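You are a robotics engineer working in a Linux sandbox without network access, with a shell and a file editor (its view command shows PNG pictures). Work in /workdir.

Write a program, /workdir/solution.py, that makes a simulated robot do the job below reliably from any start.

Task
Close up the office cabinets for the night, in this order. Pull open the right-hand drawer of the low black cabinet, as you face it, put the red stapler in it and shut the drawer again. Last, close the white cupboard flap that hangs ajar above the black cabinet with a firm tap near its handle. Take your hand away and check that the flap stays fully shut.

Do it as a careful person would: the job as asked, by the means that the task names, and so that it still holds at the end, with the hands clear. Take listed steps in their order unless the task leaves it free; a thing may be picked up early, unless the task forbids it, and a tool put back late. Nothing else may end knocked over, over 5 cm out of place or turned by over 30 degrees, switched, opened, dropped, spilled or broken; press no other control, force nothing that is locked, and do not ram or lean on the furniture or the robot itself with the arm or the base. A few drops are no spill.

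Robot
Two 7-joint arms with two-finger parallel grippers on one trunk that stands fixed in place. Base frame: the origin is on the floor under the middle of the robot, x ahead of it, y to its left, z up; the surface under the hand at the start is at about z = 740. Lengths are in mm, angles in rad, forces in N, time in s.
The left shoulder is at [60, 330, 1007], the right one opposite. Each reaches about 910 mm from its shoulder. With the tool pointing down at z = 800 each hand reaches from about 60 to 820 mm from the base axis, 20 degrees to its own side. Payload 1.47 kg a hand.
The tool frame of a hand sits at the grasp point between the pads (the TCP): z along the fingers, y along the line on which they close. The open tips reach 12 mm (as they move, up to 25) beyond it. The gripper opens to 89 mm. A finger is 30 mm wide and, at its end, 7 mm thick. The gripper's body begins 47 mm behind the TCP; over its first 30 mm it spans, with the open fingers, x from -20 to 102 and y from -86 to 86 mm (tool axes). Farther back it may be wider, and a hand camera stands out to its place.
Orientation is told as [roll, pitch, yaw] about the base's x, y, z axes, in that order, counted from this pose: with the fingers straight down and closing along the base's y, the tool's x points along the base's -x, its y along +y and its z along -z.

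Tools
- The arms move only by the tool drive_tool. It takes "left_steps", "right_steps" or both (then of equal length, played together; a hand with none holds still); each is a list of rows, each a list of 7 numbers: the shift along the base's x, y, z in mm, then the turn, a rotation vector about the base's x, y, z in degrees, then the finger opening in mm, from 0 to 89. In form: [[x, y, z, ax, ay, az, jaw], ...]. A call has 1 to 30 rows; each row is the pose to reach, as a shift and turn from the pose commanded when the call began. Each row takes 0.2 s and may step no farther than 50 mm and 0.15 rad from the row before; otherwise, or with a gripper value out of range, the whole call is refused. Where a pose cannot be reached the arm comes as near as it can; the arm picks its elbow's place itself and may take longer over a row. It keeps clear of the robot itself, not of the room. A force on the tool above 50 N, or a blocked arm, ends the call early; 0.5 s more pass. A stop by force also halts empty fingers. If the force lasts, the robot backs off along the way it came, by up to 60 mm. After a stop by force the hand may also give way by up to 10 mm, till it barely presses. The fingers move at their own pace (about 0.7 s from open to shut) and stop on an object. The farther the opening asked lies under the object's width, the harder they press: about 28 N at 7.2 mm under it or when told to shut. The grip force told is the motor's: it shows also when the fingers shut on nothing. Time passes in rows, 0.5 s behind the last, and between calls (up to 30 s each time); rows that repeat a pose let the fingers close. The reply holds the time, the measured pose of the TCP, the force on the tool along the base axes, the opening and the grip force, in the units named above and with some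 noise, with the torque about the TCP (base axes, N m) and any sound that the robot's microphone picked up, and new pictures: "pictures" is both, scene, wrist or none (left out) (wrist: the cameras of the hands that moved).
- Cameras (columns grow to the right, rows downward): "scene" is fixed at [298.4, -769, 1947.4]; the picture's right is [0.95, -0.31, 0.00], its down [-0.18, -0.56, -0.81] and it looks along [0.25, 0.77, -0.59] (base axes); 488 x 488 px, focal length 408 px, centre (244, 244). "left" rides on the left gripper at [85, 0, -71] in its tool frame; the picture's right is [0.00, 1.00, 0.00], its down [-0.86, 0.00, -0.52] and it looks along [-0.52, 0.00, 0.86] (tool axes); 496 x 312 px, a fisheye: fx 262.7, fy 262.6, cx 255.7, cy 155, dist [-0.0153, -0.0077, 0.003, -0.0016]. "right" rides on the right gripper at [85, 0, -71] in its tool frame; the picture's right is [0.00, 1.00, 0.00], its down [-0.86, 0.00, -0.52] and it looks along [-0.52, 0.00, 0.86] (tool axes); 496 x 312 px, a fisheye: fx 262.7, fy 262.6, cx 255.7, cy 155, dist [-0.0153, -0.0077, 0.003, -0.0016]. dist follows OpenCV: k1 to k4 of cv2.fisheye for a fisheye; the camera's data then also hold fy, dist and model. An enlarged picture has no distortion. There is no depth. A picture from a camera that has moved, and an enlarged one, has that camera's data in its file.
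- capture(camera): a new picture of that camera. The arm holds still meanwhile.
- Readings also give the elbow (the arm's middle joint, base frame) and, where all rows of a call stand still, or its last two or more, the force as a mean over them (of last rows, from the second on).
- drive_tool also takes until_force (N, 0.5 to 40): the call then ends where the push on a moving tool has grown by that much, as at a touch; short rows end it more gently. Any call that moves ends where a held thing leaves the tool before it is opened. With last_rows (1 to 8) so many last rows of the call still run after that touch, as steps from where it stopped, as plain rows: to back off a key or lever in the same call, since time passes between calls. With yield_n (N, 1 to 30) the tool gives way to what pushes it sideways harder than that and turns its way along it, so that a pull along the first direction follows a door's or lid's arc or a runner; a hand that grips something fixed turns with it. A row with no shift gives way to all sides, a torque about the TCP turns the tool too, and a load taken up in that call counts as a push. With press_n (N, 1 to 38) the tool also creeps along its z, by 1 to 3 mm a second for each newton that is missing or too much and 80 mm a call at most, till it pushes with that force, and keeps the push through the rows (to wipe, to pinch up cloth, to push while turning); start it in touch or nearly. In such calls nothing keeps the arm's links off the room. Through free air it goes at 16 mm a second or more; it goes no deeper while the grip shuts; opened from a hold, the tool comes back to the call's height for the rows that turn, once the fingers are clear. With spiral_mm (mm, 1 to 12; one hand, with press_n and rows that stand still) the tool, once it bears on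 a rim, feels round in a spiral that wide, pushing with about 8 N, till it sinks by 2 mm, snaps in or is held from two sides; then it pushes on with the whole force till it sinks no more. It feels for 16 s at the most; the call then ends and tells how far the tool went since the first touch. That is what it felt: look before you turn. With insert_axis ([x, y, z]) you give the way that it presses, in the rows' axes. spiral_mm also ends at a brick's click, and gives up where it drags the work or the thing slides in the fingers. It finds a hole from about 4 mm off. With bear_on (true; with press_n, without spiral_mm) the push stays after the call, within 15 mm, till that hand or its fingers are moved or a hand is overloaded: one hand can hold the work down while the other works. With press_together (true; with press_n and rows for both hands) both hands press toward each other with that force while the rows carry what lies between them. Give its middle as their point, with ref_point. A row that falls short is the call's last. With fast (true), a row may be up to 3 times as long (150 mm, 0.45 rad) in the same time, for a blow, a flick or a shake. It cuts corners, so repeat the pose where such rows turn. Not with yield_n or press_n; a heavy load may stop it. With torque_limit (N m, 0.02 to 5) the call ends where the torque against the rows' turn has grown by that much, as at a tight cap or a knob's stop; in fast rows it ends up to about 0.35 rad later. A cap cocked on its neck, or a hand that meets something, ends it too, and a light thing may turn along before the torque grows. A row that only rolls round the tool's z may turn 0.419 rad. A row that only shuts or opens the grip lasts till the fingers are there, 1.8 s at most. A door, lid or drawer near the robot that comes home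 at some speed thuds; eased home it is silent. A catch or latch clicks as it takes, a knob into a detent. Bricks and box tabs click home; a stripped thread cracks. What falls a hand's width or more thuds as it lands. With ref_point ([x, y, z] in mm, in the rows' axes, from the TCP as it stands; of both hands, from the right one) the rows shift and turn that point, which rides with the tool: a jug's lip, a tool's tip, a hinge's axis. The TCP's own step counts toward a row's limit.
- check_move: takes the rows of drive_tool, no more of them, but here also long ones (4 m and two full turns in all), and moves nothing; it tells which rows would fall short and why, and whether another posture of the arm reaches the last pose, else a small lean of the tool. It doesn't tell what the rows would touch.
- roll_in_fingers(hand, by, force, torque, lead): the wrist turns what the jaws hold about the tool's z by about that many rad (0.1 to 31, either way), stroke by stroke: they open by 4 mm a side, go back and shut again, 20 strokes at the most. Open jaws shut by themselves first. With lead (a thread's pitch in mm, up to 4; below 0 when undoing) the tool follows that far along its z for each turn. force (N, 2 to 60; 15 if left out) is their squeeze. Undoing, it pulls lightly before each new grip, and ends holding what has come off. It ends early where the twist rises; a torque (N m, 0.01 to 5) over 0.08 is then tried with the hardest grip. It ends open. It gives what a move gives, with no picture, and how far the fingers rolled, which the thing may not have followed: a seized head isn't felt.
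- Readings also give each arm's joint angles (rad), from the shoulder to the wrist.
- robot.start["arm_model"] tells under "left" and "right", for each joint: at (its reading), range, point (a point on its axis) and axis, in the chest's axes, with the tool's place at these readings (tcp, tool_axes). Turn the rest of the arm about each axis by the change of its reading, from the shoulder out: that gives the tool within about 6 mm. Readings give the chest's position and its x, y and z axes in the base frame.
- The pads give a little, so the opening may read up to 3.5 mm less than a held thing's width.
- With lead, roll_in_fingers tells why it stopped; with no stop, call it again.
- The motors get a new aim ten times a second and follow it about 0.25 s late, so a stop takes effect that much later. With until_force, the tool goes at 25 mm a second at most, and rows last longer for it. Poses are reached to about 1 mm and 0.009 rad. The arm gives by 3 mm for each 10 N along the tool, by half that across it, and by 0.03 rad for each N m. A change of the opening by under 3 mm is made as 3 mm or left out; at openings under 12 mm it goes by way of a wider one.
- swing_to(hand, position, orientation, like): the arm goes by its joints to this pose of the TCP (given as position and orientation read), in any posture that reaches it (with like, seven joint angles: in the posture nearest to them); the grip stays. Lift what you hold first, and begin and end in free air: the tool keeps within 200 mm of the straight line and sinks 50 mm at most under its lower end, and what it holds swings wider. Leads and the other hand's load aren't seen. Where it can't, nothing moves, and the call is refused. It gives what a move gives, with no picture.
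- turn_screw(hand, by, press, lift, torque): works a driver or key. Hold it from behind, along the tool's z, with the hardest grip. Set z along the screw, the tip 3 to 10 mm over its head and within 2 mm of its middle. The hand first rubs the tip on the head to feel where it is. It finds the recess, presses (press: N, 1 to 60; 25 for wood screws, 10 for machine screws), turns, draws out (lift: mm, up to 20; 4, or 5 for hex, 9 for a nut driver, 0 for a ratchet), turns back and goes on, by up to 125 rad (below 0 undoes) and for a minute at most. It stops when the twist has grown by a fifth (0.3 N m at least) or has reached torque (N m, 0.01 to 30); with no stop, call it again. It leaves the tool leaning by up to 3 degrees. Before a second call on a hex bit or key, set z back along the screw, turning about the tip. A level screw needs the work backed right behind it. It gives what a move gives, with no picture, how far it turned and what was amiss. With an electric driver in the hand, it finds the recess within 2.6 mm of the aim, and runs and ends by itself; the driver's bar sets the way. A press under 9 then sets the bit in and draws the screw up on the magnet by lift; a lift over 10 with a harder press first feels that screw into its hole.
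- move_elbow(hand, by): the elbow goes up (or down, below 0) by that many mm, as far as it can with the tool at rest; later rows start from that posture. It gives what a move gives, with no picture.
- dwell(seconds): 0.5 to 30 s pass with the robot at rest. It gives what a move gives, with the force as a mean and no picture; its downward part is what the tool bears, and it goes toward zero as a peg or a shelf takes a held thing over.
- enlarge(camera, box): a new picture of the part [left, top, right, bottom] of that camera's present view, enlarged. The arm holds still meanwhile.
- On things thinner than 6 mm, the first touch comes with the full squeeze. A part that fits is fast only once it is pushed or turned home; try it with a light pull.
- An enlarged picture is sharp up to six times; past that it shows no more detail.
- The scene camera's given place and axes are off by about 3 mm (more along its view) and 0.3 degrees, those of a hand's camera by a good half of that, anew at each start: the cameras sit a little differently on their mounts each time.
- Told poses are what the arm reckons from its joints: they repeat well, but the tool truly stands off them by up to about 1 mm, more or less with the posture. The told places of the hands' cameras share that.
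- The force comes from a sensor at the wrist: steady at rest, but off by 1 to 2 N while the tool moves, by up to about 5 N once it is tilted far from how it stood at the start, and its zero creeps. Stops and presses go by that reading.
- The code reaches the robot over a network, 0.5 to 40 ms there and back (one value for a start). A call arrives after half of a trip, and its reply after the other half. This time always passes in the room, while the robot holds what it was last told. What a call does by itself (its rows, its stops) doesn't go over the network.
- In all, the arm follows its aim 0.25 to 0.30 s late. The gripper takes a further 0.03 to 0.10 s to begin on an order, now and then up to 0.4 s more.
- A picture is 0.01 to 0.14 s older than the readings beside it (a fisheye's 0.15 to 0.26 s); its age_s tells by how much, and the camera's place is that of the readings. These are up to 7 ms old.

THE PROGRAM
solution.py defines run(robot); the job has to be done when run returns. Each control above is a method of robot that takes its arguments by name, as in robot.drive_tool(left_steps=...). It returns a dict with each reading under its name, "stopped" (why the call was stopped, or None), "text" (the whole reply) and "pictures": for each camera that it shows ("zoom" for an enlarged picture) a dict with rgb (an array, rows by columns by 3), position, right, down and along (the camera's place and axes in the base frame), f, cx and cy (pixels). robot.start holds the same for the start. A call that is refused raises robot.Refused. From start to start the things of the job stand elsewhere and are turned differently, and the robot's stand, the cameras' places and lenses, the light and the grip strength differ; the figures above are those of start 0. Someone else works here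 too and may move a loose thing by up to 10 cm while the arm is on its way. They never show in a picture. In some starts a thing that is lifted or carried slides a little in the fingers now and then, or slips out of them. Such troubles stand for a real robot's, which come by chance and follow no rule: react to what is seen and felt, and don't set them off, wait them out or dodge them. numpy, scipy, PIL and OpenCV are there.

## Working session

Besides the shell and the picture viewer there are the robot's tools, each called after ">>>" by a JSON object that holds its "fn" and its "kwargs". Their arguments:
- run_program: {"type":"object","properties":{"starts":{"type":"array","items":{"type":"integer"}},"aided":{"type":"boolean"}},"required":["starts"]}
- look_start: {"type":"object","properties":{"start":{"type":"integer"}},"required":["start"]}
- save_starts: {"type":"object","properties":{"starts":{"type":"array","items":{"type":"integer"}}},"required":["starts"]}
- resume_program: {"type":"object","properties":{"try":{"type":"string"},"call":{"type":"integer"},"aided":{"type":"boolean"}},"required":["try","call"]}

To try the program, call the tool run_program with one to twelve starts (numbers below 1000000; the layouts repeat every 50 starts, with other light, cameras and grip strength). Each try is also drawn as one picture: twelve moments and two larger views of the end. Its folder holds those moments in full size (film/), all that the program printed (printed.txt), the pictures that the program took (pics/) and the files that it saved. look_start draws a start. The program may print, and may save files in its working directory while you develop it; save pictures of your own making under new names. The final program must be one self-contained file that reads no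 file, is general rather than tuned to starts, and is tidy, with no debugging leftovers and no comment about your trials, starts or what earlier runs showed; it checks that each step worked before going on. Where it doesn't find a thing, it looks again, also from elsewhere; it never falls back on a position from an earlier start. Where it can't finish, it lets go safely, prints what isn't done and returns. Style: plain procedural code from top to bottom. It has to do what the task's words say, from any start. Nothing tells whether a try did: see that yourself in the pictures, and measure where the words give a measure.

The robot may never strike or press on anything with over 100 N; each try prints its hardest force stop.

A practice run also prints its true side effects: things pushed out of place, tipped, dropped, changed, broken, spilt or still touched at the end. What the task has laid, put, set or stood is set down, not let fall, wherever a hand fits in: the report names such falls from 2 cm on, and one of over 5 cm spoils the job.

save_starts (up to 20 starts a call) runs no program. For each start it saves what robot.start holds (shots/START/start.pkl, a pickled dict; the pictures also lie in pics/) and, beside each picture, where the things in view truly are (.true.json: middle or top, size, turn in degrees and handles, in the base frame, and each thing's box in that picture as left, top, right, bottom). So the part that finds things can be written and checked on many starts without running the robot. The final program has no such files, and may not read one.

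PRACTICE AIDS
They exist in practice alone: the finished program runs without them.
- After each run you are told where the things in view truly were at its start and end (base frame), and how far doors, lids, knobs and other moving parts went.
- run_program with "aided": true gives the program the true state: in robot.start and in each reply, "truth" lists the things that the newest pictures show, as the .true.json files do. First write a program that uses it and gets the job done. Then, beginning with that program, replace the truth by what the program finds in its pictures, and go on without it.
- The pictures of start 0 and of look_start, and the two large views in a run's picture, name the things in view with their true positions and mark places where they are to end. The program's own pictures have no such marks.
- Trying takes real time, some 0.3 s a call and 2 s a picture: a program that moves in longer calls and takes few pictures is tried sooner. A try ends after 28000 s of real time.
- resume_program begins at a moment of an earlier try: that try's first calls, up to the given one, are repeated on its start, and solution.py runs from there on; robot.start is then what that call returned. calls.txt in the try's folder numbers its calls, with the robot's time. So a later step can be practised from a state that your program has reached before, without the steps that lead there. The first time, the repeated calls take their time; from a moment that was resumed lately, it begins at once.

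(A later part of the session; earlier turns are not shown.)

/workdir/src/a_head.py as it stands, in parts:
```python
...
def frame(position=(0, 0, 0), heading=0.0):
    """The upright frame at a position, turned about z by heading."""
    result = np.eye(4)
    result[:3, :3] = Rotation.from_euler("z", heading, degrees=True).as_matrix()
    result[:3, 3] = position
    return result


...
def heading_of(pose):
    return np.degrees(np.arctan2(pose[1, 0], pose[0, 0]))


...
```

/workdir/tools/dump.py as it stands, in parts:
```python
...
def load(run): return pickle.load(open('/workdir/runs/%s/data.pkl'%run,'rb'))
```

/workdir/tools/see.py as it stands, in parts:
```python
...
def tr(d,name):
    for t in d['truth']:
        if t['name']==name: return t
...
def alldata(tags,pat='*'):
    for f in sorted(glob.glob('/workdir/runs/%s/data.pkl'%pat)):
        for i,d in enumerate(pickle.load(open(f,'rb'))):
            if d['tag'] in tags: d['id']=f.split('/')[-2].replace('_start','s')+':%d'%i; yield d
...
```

>>> {"fn": "run_program", "kwargs": {"starts": [50,55,57,59], "aided": true}}

```text
start 50: the program ran to its end; ended at 40 s after 15 calls; force stops 0; side effects: none; picture: runs/018_start50/film.png
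truly, at the start (base frame, mm): right base drawer middle [864.0, 174.0, 841.0], slid to 0.0 (shut 0.0, open 374.0); stapler middle [824.0, 18.0, 971.0], turned 133.0 degrees; right cupboard flap middle [687.0, 285.0, 1580.0], turned to 20.0 degrees (shut 0.0, open 85.0); price list middle [544.0, 375.0, 959.0], turned 39.0 degrees; colour meter middle [442.0, -397.0, 855.0], turned -105.0 degrees; service log middle [283.0, 636.0, 961.0], turned 45.0 degrees; hole punch lever middle [710.0, 252.0, 1013.0], turned to -0.0 degrees (shut 0.0, open 16.0)
truly, at the end (base frame, mm): right base drawer middle [656.0, -34.0, 841.0], slid to 294.3 (shut 0.0, open 374.0); stapler middle [824.0, 18.0, 971.0], turned 133.0 degrees; inside of the right base drawer top [701.0, 11.0, 812.0], turned -45.0 degrees; right cupboard flap middle [687.0, 285.0, 1580.0], turned to 20.0 degrees (shut 0.0, open 85.0); stapler arm middle [824.0, 19.0, 996.0], turned to -0.0 degrees (shut 0.0, open 9.0); hole punch lever middle [710.0, 252.0, 1013.0], turned to -0.0 degrees (shut 0.0, open 16.0); hole punch middle [714.0, 262.0, 974.0], turned -25.0 degrees; sealed deionised water bottle middle [962.0, 0.0, 1110.0], turned -75.0 degrees; price list middle [544.0, 375.0, 959.0], turned 39.0 degrees; mains cable spool middle [417.0, -785.0, 925.0], turned -135.0 degrees; sealed deionised water bottle middle [1011.0, -66.0, 1110.0], turned -65.0 degrees
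truly, parts that move: right base drawer slides from 0 (shut) to 374 (open) mm: 0 at the start, 0 to 294.3 on the way, 294.3 at the end; right cupboard flap turns from 0 (shut) to 85 (open) degrees: 20 at the start, 20 to 20 on the way, 20 at the end; hole punch lever turns from 0 (shut) to 16 (open) degrees: -0 at the start, -0 to -0 on the way, -0 at the end; stapler arm turns from 0 (shut) to 9 (open) degrees: -0 at the start, -0 to -0 on the way, -0 at the end; middle base drawer slides from 0 (shut) to 374 (open) mm: 0 at the start, 0 to 0 on the way, 0 at the end; right base door turns from 0 (shut) to 100 (open) degrees: 0 at the start, 0 to 0 on the way, 0 at the end
Stopped: the arm did not get to its place. Not done: open the drawer, put the stapler in the drawer, shut the drawer, tap the flap shut.

start 55: the program ran to its end; ended at 120 s after 62 calls; force stops 0; side effects: none; picture: runs/018_start55/film.png
truly, at the start (base frame, mm): right base drawer middle [438.0, 734.0, 841.0], slid to 0.0 (shut 0.0, open 374.0); stapler middle [439.0, 661.0, 971.0], turned -11.0 degrees; right cupboard flap middle [234.0, 688.0, 1580.0], turned to 20.0 degrees (shut 0.0, open 85.0); hole punch lever middle [274.0, 680.0, 1013.0], turned to -0.0 degrees (shut 0.0, open 16.0); stapler arm middle [440.0, 661.0, 996.0], turned to -0.0 degrees (shut 0.0, open 9.0)
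truly, at the end (base frame, mm): right base drawer middle [438.0, 734.0, 841.0], slid to -0.0 (shut 0.0, open 374.0); right cupboard flap middle [234.0, 759.0, 1571.0], turned to -0.0 degrees (shut 0.0, open 85.0)
truly, parts that move: right base drawer slides from 0 (shut) to 374 (open) mm: 0 at the start, 0 to 297.5 on the way, -0 at the end; right cupboard flap turns from 0 (shut) to 85 (open) degrees: 20 at the start, -0 to 20 on the way, -0 at the end; hole punch lever turns from 0 (shut) to 16 (open) degrees: -0 at the start, -0 to -0 on the way, -0 at the end; stapler arm turns from 0 (shut) to 9 (open) degrees: -0 at the start, -0 to 0.2 on the way, -0 at the end; middle base drawer slides from 0 (shut) to 374 (open) mm: 0 at the start, 0 to 0 on the way, 0 at the end; right base door turns from 0 (shut) to 100 (open) degrees: 0 at the start, 0 to 0 on the way, 0 at the end
Done: the stapler is in the shut drawer, and the flap stays shut.

start 57: the program ran to its end; ended at 65 s after 34 calls; force stops 0; side effects: none; picture: runs/018_start57/film.png
truly, at the start (base frame, mm): right base drawer middle [899.0, 138.0, 841.0], slid to 0.0 (shut 0.0, open 374.0); stapler middle [851.0, 21.0, 971.0], turned 68.0 degrees; right cupboard flap middle [722.0, 250.0, 1580.0], turned to 20.0 degrees (shut 0.0, open 85.0); price list middle [580.0, 339.0, 959.0], turned 39.0 degrees; service log middle [318.0, 601.0, 961.0], turned 45.0 degrees; colour meter middle [477.0, -432.0, 855.0], turned -105.0 degrees
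truly, at the end (base frame, mm): right base drawer middle [690.0, -70.0, 841.0], slid to 295.2 (shut 0.0, open 374.0); stapler middle [898.0, 2.0, 971.0], turned 45.0 degrees; inside of the right base drawer top [736.0, -25.0, 812.0], turned -45.0 degrees; right cupboard flap middle [722.0, 250.0, 1580.0], turned to 20.0 degrees (shut 0.0, open 85.0); hole punch lever middle [745.0, 217.0, 1013.0], turned to -0.0 degrees (shut 0.0, open 16.0); stapler arm middle [899.0, 3.0, 996.0], turned to -0.0 degrees (shut 0.0, open 9.0); hole punch middle [750.0, 226.0, 974.0], turned -25.0 degrees; sealed deionised water bottle middle [997.0, -35.0, 1110.0], turned -75.0 degrees; price list middle [580.0, 339.0, 959.0], turned 39.0 degrees; sealed deionised water bottle middle [1047.0, -102.0, 1110.0], turned -65.0 degrees
truly, parts that move: right base drawer slides from 0 (shut) to 374 (open) mm: 0 at the start, 0 to 295.2 on the way, 295.2 at the end; right cupboard flap turns from 0 (shut) to 85 (open) degrees: 20 at the start, 20 to 20 on the way, 20 at the end; stapler arm turns from 0 (shut) to 9 (open) degrees: -0 at the start, -0 to -0 on the way, -0 at the end; hole punch lever turns from 0 (shut) to 16 (open) degrees: -0 at the start, -0 to -0 on the way, -0 at the end; middle base drawer slides from 0 (shut) to 374 (open) mm: 0 at the start, 0 to 0 on the way, 0 at the end; right base door turns from 0 (shut) to 100 (open) degrees: 0 at the start, 0 to 0 on the way, 0 at the end
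Stopped: the stapler is out of reach. Not done: put the stapler in the drawer, shut the drawer, tap the flap shut.

start 59: the program ran to its end; ended at 118 s after 61 calls; force stops 1, the hardest at 50 N; side effects: none; picture: runs/018_start59/film.png
truly, at the start (base frame, mm): right base drawer middle [864.0, 174.0, 841.0], slid to 0.0 (shut 0.0, open 374.0); stapler middle [870.0, 132.0, 971.0], turned 133.0 degrees; right cupboard flap middle [687.0, 285.0, 1580.0], turned to 20.0 degrees (shut 0.0, open 85.0); price list middle [544.0, 375.0, 959.0], turned 39.0 degrees; colour meter middle [442.0, -397.0, 855.0], turned -105.0 degrees; service log middle [283.0, 636.0, 961.0], turned 45.0 degrees; hole punch lever middle [710.0, 252.0, 1013.0], turned to -0.0 degrees (shut 0.0, open 16.0)
truly, at the end (base frame, mm): right base drawer middle [864.0, 174.0, 841.0], slid to 0.0 (shut 0.0, open 374.0); right cupboard flap middle [737.0, 336.0, 1571.0], turned to 0.0 degrees (shut 0.0, open 85.0); mains cable spool middle [417.0, -785.0, 925.0], turned -135.0 degrees
truly, parts that move: right base drawer slides from 0 (shut) to 374 (open) mm: 0 at the start, 0 to 296.3 on the way, 0 at the end; right cupboard flap turns from 0 (shut) to 85 (open) degrees: 20 at the start, 0 to 20 on the way, 0 at the end; hole punch lever turns from 0 (shut) to 16 (open) degrees: -0 at the start, -0 to -0 on the way, -0 at the end; stapler arm turns from 0 (shut) to 9 (open) degrees: -0 at the start, -0 to 0.1 on the way, -0 at the end; middle base drawer slides from 0 (shut) to 374 (open) mm: 0 at the start, 0 to 0 on the way, 0 at the end; right base door turns from 0 (shut) to 100 (open) degrees: 0 at the start, 0 to 0 on the way, 0 at the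 end
Done: the stapler is in the shut drawer, and the flap stays shut.
```

```bash
cd /workdir; cut -c1-230 runs/018_start50/trace.txt; echo; grep -v "   play" runs/018_start57/trace.txt | cut -c1-230; echo;  grep -v "   play" runs/018_start55/trace.txt | cut -c1-230;  echo;  grep -v "   play" runs/018_start59/trace.txt | cut -c1-230
```

```text
   play t9 n26 [ -90. -100. 1191.] miss 1 F [ 0.  -0.1  0.7] T [0.   0.07 0.02] w 88.9 q [ 0.9 -0.1 -0.2  1.9 -1.1  0.7  1.3]   
   play t11 n1 [ -90.  -99. 1190.] miss 1 F [-0.  -0.4  0.6] T [0.01 0.06 0.05] w 88.9 q [ 0.9 -0.1 -0.2  1.9 -1.   0.7  1.3]   
find_cabinet #0  [721.  29.   0.] h-44 r0 TRUE stapler [ 81.  64. 955.] h177 r0 tilt 0; handle [ -2.  -2. 858.] out 0.0; flap 20.0
   play t14 n11 [-88. -52. 879.] miss 1 F [-0.1 -0.6  0.1] T [ 0.   -0.01  0.02] w 37.8 q [ 0.9  0.6 -0.2  1.9 -1.6  1.   0.8]   
   play t16 n2 [-73.  -8. 861.] miss 1 F [ 0.3 -0.7  0.5] T [0.01 0.04 0.09] w 37.8 q [ 0.9  0.6 -0.3  1.8 -1.6  0.9  0.8] {'until_force': 8}  
   play t18 n3 [-73.  -9. 861.] miss 1 F [ 0.7 -2.3  0.3] T [-0.47 -0.45  0.24] w 12.1 q [ 0.9  0.7 -0.3  1.8 -1.6  0.9  0.9] {'yield_n': 4}  
   play t30 n21 [ -77. -303.  861.] miss 7 F [-12.9   3.2   2.4] T [-0.47 -0.5   0.37] w 11.7 q [ 1.3  0.8 -0.   1.6 -1.2  1.4  0.8] {'until_force': 25}  
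   play t32 n3 [ -77. -303.  861.] miss 0 F [ 0.2 -0.4  0.4] T [-0.01  0.04  0.07] w 37.4 q [ 1.3  0.8 -0.   1.6 -1.2  1.4  0.8]   
   play t34 n7 [-147. -348. 1040.] miss 6 F [ 0.2 -0.1  0.4] T [-0.02  0.05  0.05] w 37.4 q [ 1.3  0.4  0.1  1.7 -1.2  1.6  0.6]   
   play t36 n3 [-147. -348. 1040.] miss 0 F [ 0.3 -0.4  0.4] T [-0.01  0.04  0.06] w 79.6 q [ 1.3  0.4  0.1  1.7 -1.2  1.6  0.6]   
   play t37 n3 [-169. -410. 1084.] miss 0 F [ 0.3 -0.6  0.4] T [0.01 0.04 0.06] w 79.6 q [ 1.4  0.4  0.1  1.5 -1.1  1.8  0.5]   
   play t40 n11 [ -90. -100. 1191.] miss 1 F [-0.4 -0.7  1. ] T [-0.01  0.07  0.  ] w 88.9 q [ 0.9 -0.1 -0.2  1.9 -1.1  0.7  1.3]   

find_cabinet #0  [753.  -6.   0.] h-45 r0 TRUE stapler [ 51.  88. 955.] h113 r0 tilt 0; handle [  2.   0. 858.] out 0.0; flap 20.0
measure_drawer #1  295.7 TRUE stapler [ 51.  88. 955.] h113 r0 tilt 0; handle [  -0. -295.  858.] out 295.2; flap 20.0
find_stapler #2  ('[ 50.  89. 955.] h113 r0', 'punch', '[-168.  166.  955.] h20 r0') TRUE stapler [ 51.  88. 955.] h113 r0 tilt 0; handle [  -0. -295.  858.] out 295.2; flap 20.0
stapler_stayed #3 True [ 50.  86. 955.] h113 r0 TRUE stapler [ 51.  88. 955.] h113 r0 tilt 0; handle [  -0. -295.  858.] out 295.2; flap 20.0
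stapler_stayed #4 False [ 50.  86. 955.] h113 r0 TRUE stapler [ 98. 108. 955.] h90 r0 tilt 0; handle [  -0. -295.  858.] out 295.2; flap 20.0
find_stapler #5  ('[ 98. 109. 955.] h90 r0', 'punch', '[-167.  165.  955.] h19 r0') TRUE stapler [ 98. 108. 955.] h90 r0 tilt 0; handle [  -0. -295.  858.] out 295.2; flap 20.0

find_cabinet #0  [441. 527.   0.] h-0 r0 TRUE stapler [ -2. 134. 955.] h-11 r0 tilt 0; handle [ -3.   1. 858.] out 0.0; flap 20.0
measure_drawer #1  296.0 TRUE stapler [ -2. 134. 955.] h-11 r0 tilt 0; handle [  -1. -297.  858.] out 297.5; flap 20.0
find_stapler #2  ('[ -1. 131. 955.] h-10 r0', 'punch', '[-169.  161.  955.] h20 r0') TRUE stapler [ -2. 134. 955.] h-11 r0 tilt 0; handle [  -1. -297.  858.] out 297.5; flap 20.0
stapler_stayed #3 True [ -2. 131. 955.] h-11 r0 TRUE stapler [ -2. 134. 955.] h-11 r0 tilt 0; handle [  -1. -297.  858.] out 297.5; flap 20.0
stapler_stayed #4 True [ -2. 131. 955.] h-11 r0 TRUE stapler [ -2. 134. 955.] h-11 r0 tilt 0; handle [  -1. -297.  858.] out 297.5; flap 20.0
stapler_stayed #5 True [ -3. 130. 955.] h-10 r0 TRUE stapler [ -2. 134. 955.] h-11 r0 tilt 0; handle [  -1. -297.  858.] out 297.5; flap 20.0
stapler_stayed #6 True [ -3. 131. 955.] h-11 r0 TRUE stapler [ -2. 133. 955.] h-11 r0 tilt 1; handle [  -1. -297.  858.] out 297.5; flap 20.0
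find_stapler #7  ('[   1. -102.  812.] h-10 r0', 'punch', '[-169.  161.  955.] h20 r0') TRUE stapler [   1. -103.  812.] h-11 r0 tilt 0; handle [  -1. -297.  858.] out 297.5; flap 20.0
measure_drawer #8  0.3 TRUE stapler [ -1. 195. 812.] h-11 r0 tilt 0; handle [ -3.   1. 858.] out -0.0; flap 20.0
joint_width #9 0.07337456518522073  TRUE stapler [ -1. 195. 812.] h-11 r0 tilt 0; handle [ -3.   1. 858.] out -0.0; flap 20.0
measure_flap #9  20.0 TRUE stapler [ -1. 195. 812.] h-11 r0 tilt 0; handle [ -3.   1. 858.] out -0.0; flap 20.0
joint_width #10 2.6158575723604316  TRUE stapler [ -1. 195. 812.] h-11 r0 tilt 0; handle [ -3.   1. 858.] out -0.0; flap -0.0
measure_flap #10  0.0 TRUE stapler [ -1. 195. 812.] h-11 r0 tilt 0; handle [ -3.   1. 858.] out -0.0; flap -0.0

find_cabinet #0  [718.  26.   0.] h-45 r0 TRUE stapler [ 33. 183. 955.] h178 r0 tilt 0; handle [ -1.   2. 858.] out 0.0; flap 20.0
measure_drawer #1  296.3 TRUE stapler [ 33. 183. 955.] h178 r0 tilt 0; handle [  -2. -294.  858.] out 296.3; flap 20.0
find_stapler #2  ('[ 34. 180. 955.] h177 r0', 'punch', '[-166.  163.  955.] h19 r0') TRUE stapler [ 33. 183. 955.] h178 r0 tilt 0; handle [  -2. -294.  858.] out 296.3; flap 20.0
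stapler_stayed #3 True [ 35. 181. 955.] h178 r0 TRUE stapler [ 33. 183. 955.] h178 r0 tilt 0; handle [  -2. -294.  858.] out 296.3; flap 20.0
stapler_stayed #4 True [ 35. 181. 955.] h178 r0 TRUE stapler [ 33. 183. 955.] h178 r0 tilt 0; handle [  -2. -294.  858.] out 296.3; flap 20.0
stapler_stayed #5 True [ 35. 182. 955.] h178 r0 TRUE stapler [ 33. 183. 955.] h178 r0 tilt 0; handle [  -2. -294.  858.] out 296.3; flap 20.0
stapler_stayed #6 True [ 35. 183. 955.] h176 r0 TRUE stapler [ 33. 183. 955.] h178 r0 tilt 0; handle [  -2. -294.  858.] out 296.3; flap 20.0
find_stapler #7  ('[   0. -105.  812.] h178 r0', 'punch', '[-167.  164.  955.] h20 r0') TRUE stapler [  -1. -105.  812.] h178 r0 tilt 0; handle [  -2. -294.  858.] out 296.3; flap 20.0
measure_drawer #8  0.0 TRUE stapler [ -0. 192. 812.] h178 r0 tilt 0; handle [ -1.   2. 858.] out 0.0; flap 20.0
joint_width #9 0.0985544735238928  TRUE stapler [ -0. 192. 812.] h178 r0 tilt 0; handle [ -1.   2. 858.] out 0.0; flap 20.0
measure_flap #9  19.0 TRUE stapler [ -0. 192. 812.] h178 r0 tilt 0; handle [ -1.   2. 858.] out 0.0; flap 20.0
joint_width #10 2.5663318784249918  TRUE stapler [ -0. 192. 812.] h178 r0 tilt 0; handle [ -1.   2. 858.] out 0.0; flap 0.0
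measure_flap #10  0.0 TRUE stapler [ -0. 192. 812.] h178 r0 tilt 0; handle [ -1.   2. 858.] out 0.0; flap 0.0
```

```bash
cd /workdir; grep -n '"left"\|left_\|"right"\|right_' src/a_head.py src/b_move.py src/c0_cam.py src/c1_cab.py src/c2_fit.py src/d_steps.py; python3 - <<'E'
exec(open('/workdir/tools/see.py').read())
seen={}
for d in alldata(('over','find','see','drawer','flap','scene','find_stapler','measure_drawer','find_cabinet','stapler_stayed')):
    for t in d['truth']:
        if 'size' in t and t['name']!='stapler' and d['tag']!='find_cabinet':
            p=np.linalg.inv(d['cabinet'])@frame(t['centre'],t['yaw']); seen.setdefault((t['name'],int(round(p[0,3]/40))),(p[:3,3].round(),round(heading_of(p)),t['size'],t['foot_top_z']))
for k,v in sorted(seen.items()): print(k[0],v)
for f in sorted(glob.glob('/workdir/runs/01[458]*/data.pkl')):
    last=None
    for d in pickle.load(open(f,'rb')):
        t=tr(d,'stapler')
        if t and t['centre'][2]>950:
            p=np.linalg.inv(d['cabinet'])@frame(t['centre'],t['yaw'])
            if last is not None and np.linalg.norm(p[:2,3]-last[:2,3])>15: print(f[14:-9],d['tag'],last[:2,3].round(),round(heading_of(last)),'->',p[:2,3].round(),round(heading_of(p)),t['tilt'])
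            last=p
E
```

```text
src/a_head.py:165:def upright_arm(start, side):
src/a_head.py:249:    other = body_balls(job.arms["right"], job.now["right_joint angles"], 89)[0]
src/a_head.py:267:    arm, boxes = job.arms["left"], obstacles(job, without)
src/b_move.py:10:def told_pose(job, side="left"):
src/b_move.py:22:def joints_now(job, side="left"):
src/b_move.py:43:    return play(job, "left", steps, job.jaw, **options)
src/b_move.py:49:    play(job, "left", [told_pose(job)] * 3, job.jaw, **options)
src/b_move.py:50:    return job.now["left_grip_width"]
src/b_move.py:117:    swing = (body_balls(job.arms["left"], between, job.jaw) for between in np.linspace(joints, job.posture, 20))
src/b_move.py:120:            job.now = job.robot.swing_to(hand="left", position=list(job.now["left_position"]),
src/b_move.py:121:                                         orientation=list(job.now["left_orientation"]),
src/b_move.py:132:def park_right_arm(job):
src/b_move.py:134:    shoulder, pose = job.arms["right"].points[0], told_pose(job, "right")
src/b_move.py:136:    play(job, "right", steps_through(pose, arc), 89.0)
src/c0_cam.py:14:    return job.robot.capture(camera="left")["pictures"]["left"]
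src/c0_cam.py:25:    return np.array([picture["right"], picture["down"], picture["along"]])
src/c2_fit.py:31:    park_right_arm(job)
src/d_steps.py:71:    offset = wrist[:3, 3] - job.arms["left"].points[0]
src/d_steps.py:155:    return job.jaw == 0 and 25 < job.now["left_grip_width"] < 68
src/d_steps.py:231:        if play(job, "left", [*stroke, stroke[-1], *stroke[-2::-1], ready], 0.0, fast=True):
src/d_steps.py:248:    arms = {side: upright_arm(robot.start, side) for side in ("left", "right")}Traceback (most recent call last):
  File "<stdin>", line 6, in <module>
KeyError: 'centre'
```

```bash
cd /workdir; python3 - <<'E'
exec(open('/workdir/tools/see.py').read())
seen={}
for d in alldata(('over','find','see','drawer','flap','scene')):
    for t in d['truth']:
        if 'size' in t and 'centre' in t and t['name']!='stapler':
            p=np.linalg.inv(d['cabinet'])@frame(t['centre'],t['yaw']); seen.setdefault((t['name'],int(round(p[0,3]/40))),(p[:3,3].round(),round(heading_of(p)),t['size'],t['foot_top_z']))
for k,v in sorted(seen.items()): print(k[0],v)
for f in sorted(glob.glob('/workdir/runs/01[458]*/data.pkl')):
    last=None
    for d in pickle.load(open(f,'rb')):
        t=tr(d,'stapler')
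        if t and t['centre'][2]>950:
            p=np.linalg.inv(d['cabinet'])@frame(t['centre'],t['yaw'])
            if last is not None and np.linalg.norm(p[:2,3]-last[:2,3])>25: print(f[14:-9],d['tag'],last[:2,3].round(),round(heading_of(last)),'->',p[:2,3].round(),round(heading_of(p)),t['tilt'])
            last=p
E
```

```text
archive binder (array([-252.,  392., 1049.]), 0, [70.0, 285.0, 315.0], [955.0, 1142.0])
colour meter (array([ 105., -496.,  855.]), -60, [137.0, 180.0, 230.0], [740.0, 970.0])
grants binder (array([-498.,  372., 1112.]), 0, [60.0, 285.0, 315.0], [955.0, 1270.0])
hole punch (array([-168.,  163.,  974.]), 20, [115.0, 105.0, 38.0], [955.0, 993.0])
leases binder (array([-564.,  372., 1112.]), 0, [60.0, 285.0, 315.0], [955.0, 1270.0])
mains cable spool (array([ 362., -788.,  925.]), -90, [140.0, 133.0, 70.0], [890.0, 960.0])
pencil (array([110.,  86., 816.]), 83, [172.0, 8.0, 8.0], [812.0, 820.0])
price list (array([-368.,  122.,  959.]), 84, [150.0, 210.0, 8.0], [955.0, 963.0])
rain logger (array([-176.,  316., 1388.]), 4, [110.0, 97.0, 50.0], [1363.0, 1413.0])
receipts box (array([ -85.,  393., 1006.]), 0, [120.0, 260.0, 101.0], [955.0, 1056.0])
sealed deionised water bottle (array([ 192.,  153., 1110.]), -30, [70.0, 70.0, 310.0], [955.0, 1265.0])
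sealed deionised water bottle (array([ 274.,  141., 1110.]), -20, [70.0, 70.0, 310.0], [955.0, 1265.0])
sealed deionised water bottle (array([ 356.,  153., 1110.]), -10, [70.0, 70.0, 310.0], [955.0, 1265.0])
sealed deionised water bottle (array([ 438.,  141., 1110.]), 0, [70.0, 70.0, 310.0], [955.0, 1265.0])
service log (array([-738.,  122.,  961.]), 90, [200.0, 280.0, 12.0], [955.0, 967.0])
travel binder (array([-629.,  372., 1112.]), 0, [60.0, 285.0, 315.0], [955.0, 1270.0])
014_start7 find [49. 88.] 113 -> [ 25. 177.] 110 0
015_start15 see [ 54. 158.] -170 -> [  6. 144.] -169 0
015_start15 find [  6. 144.] -169 -> [14. 68.] -171 91
018_start57 stapler_stayed [51. 88.] 113 -> [ 98. 108.] 90 0
```

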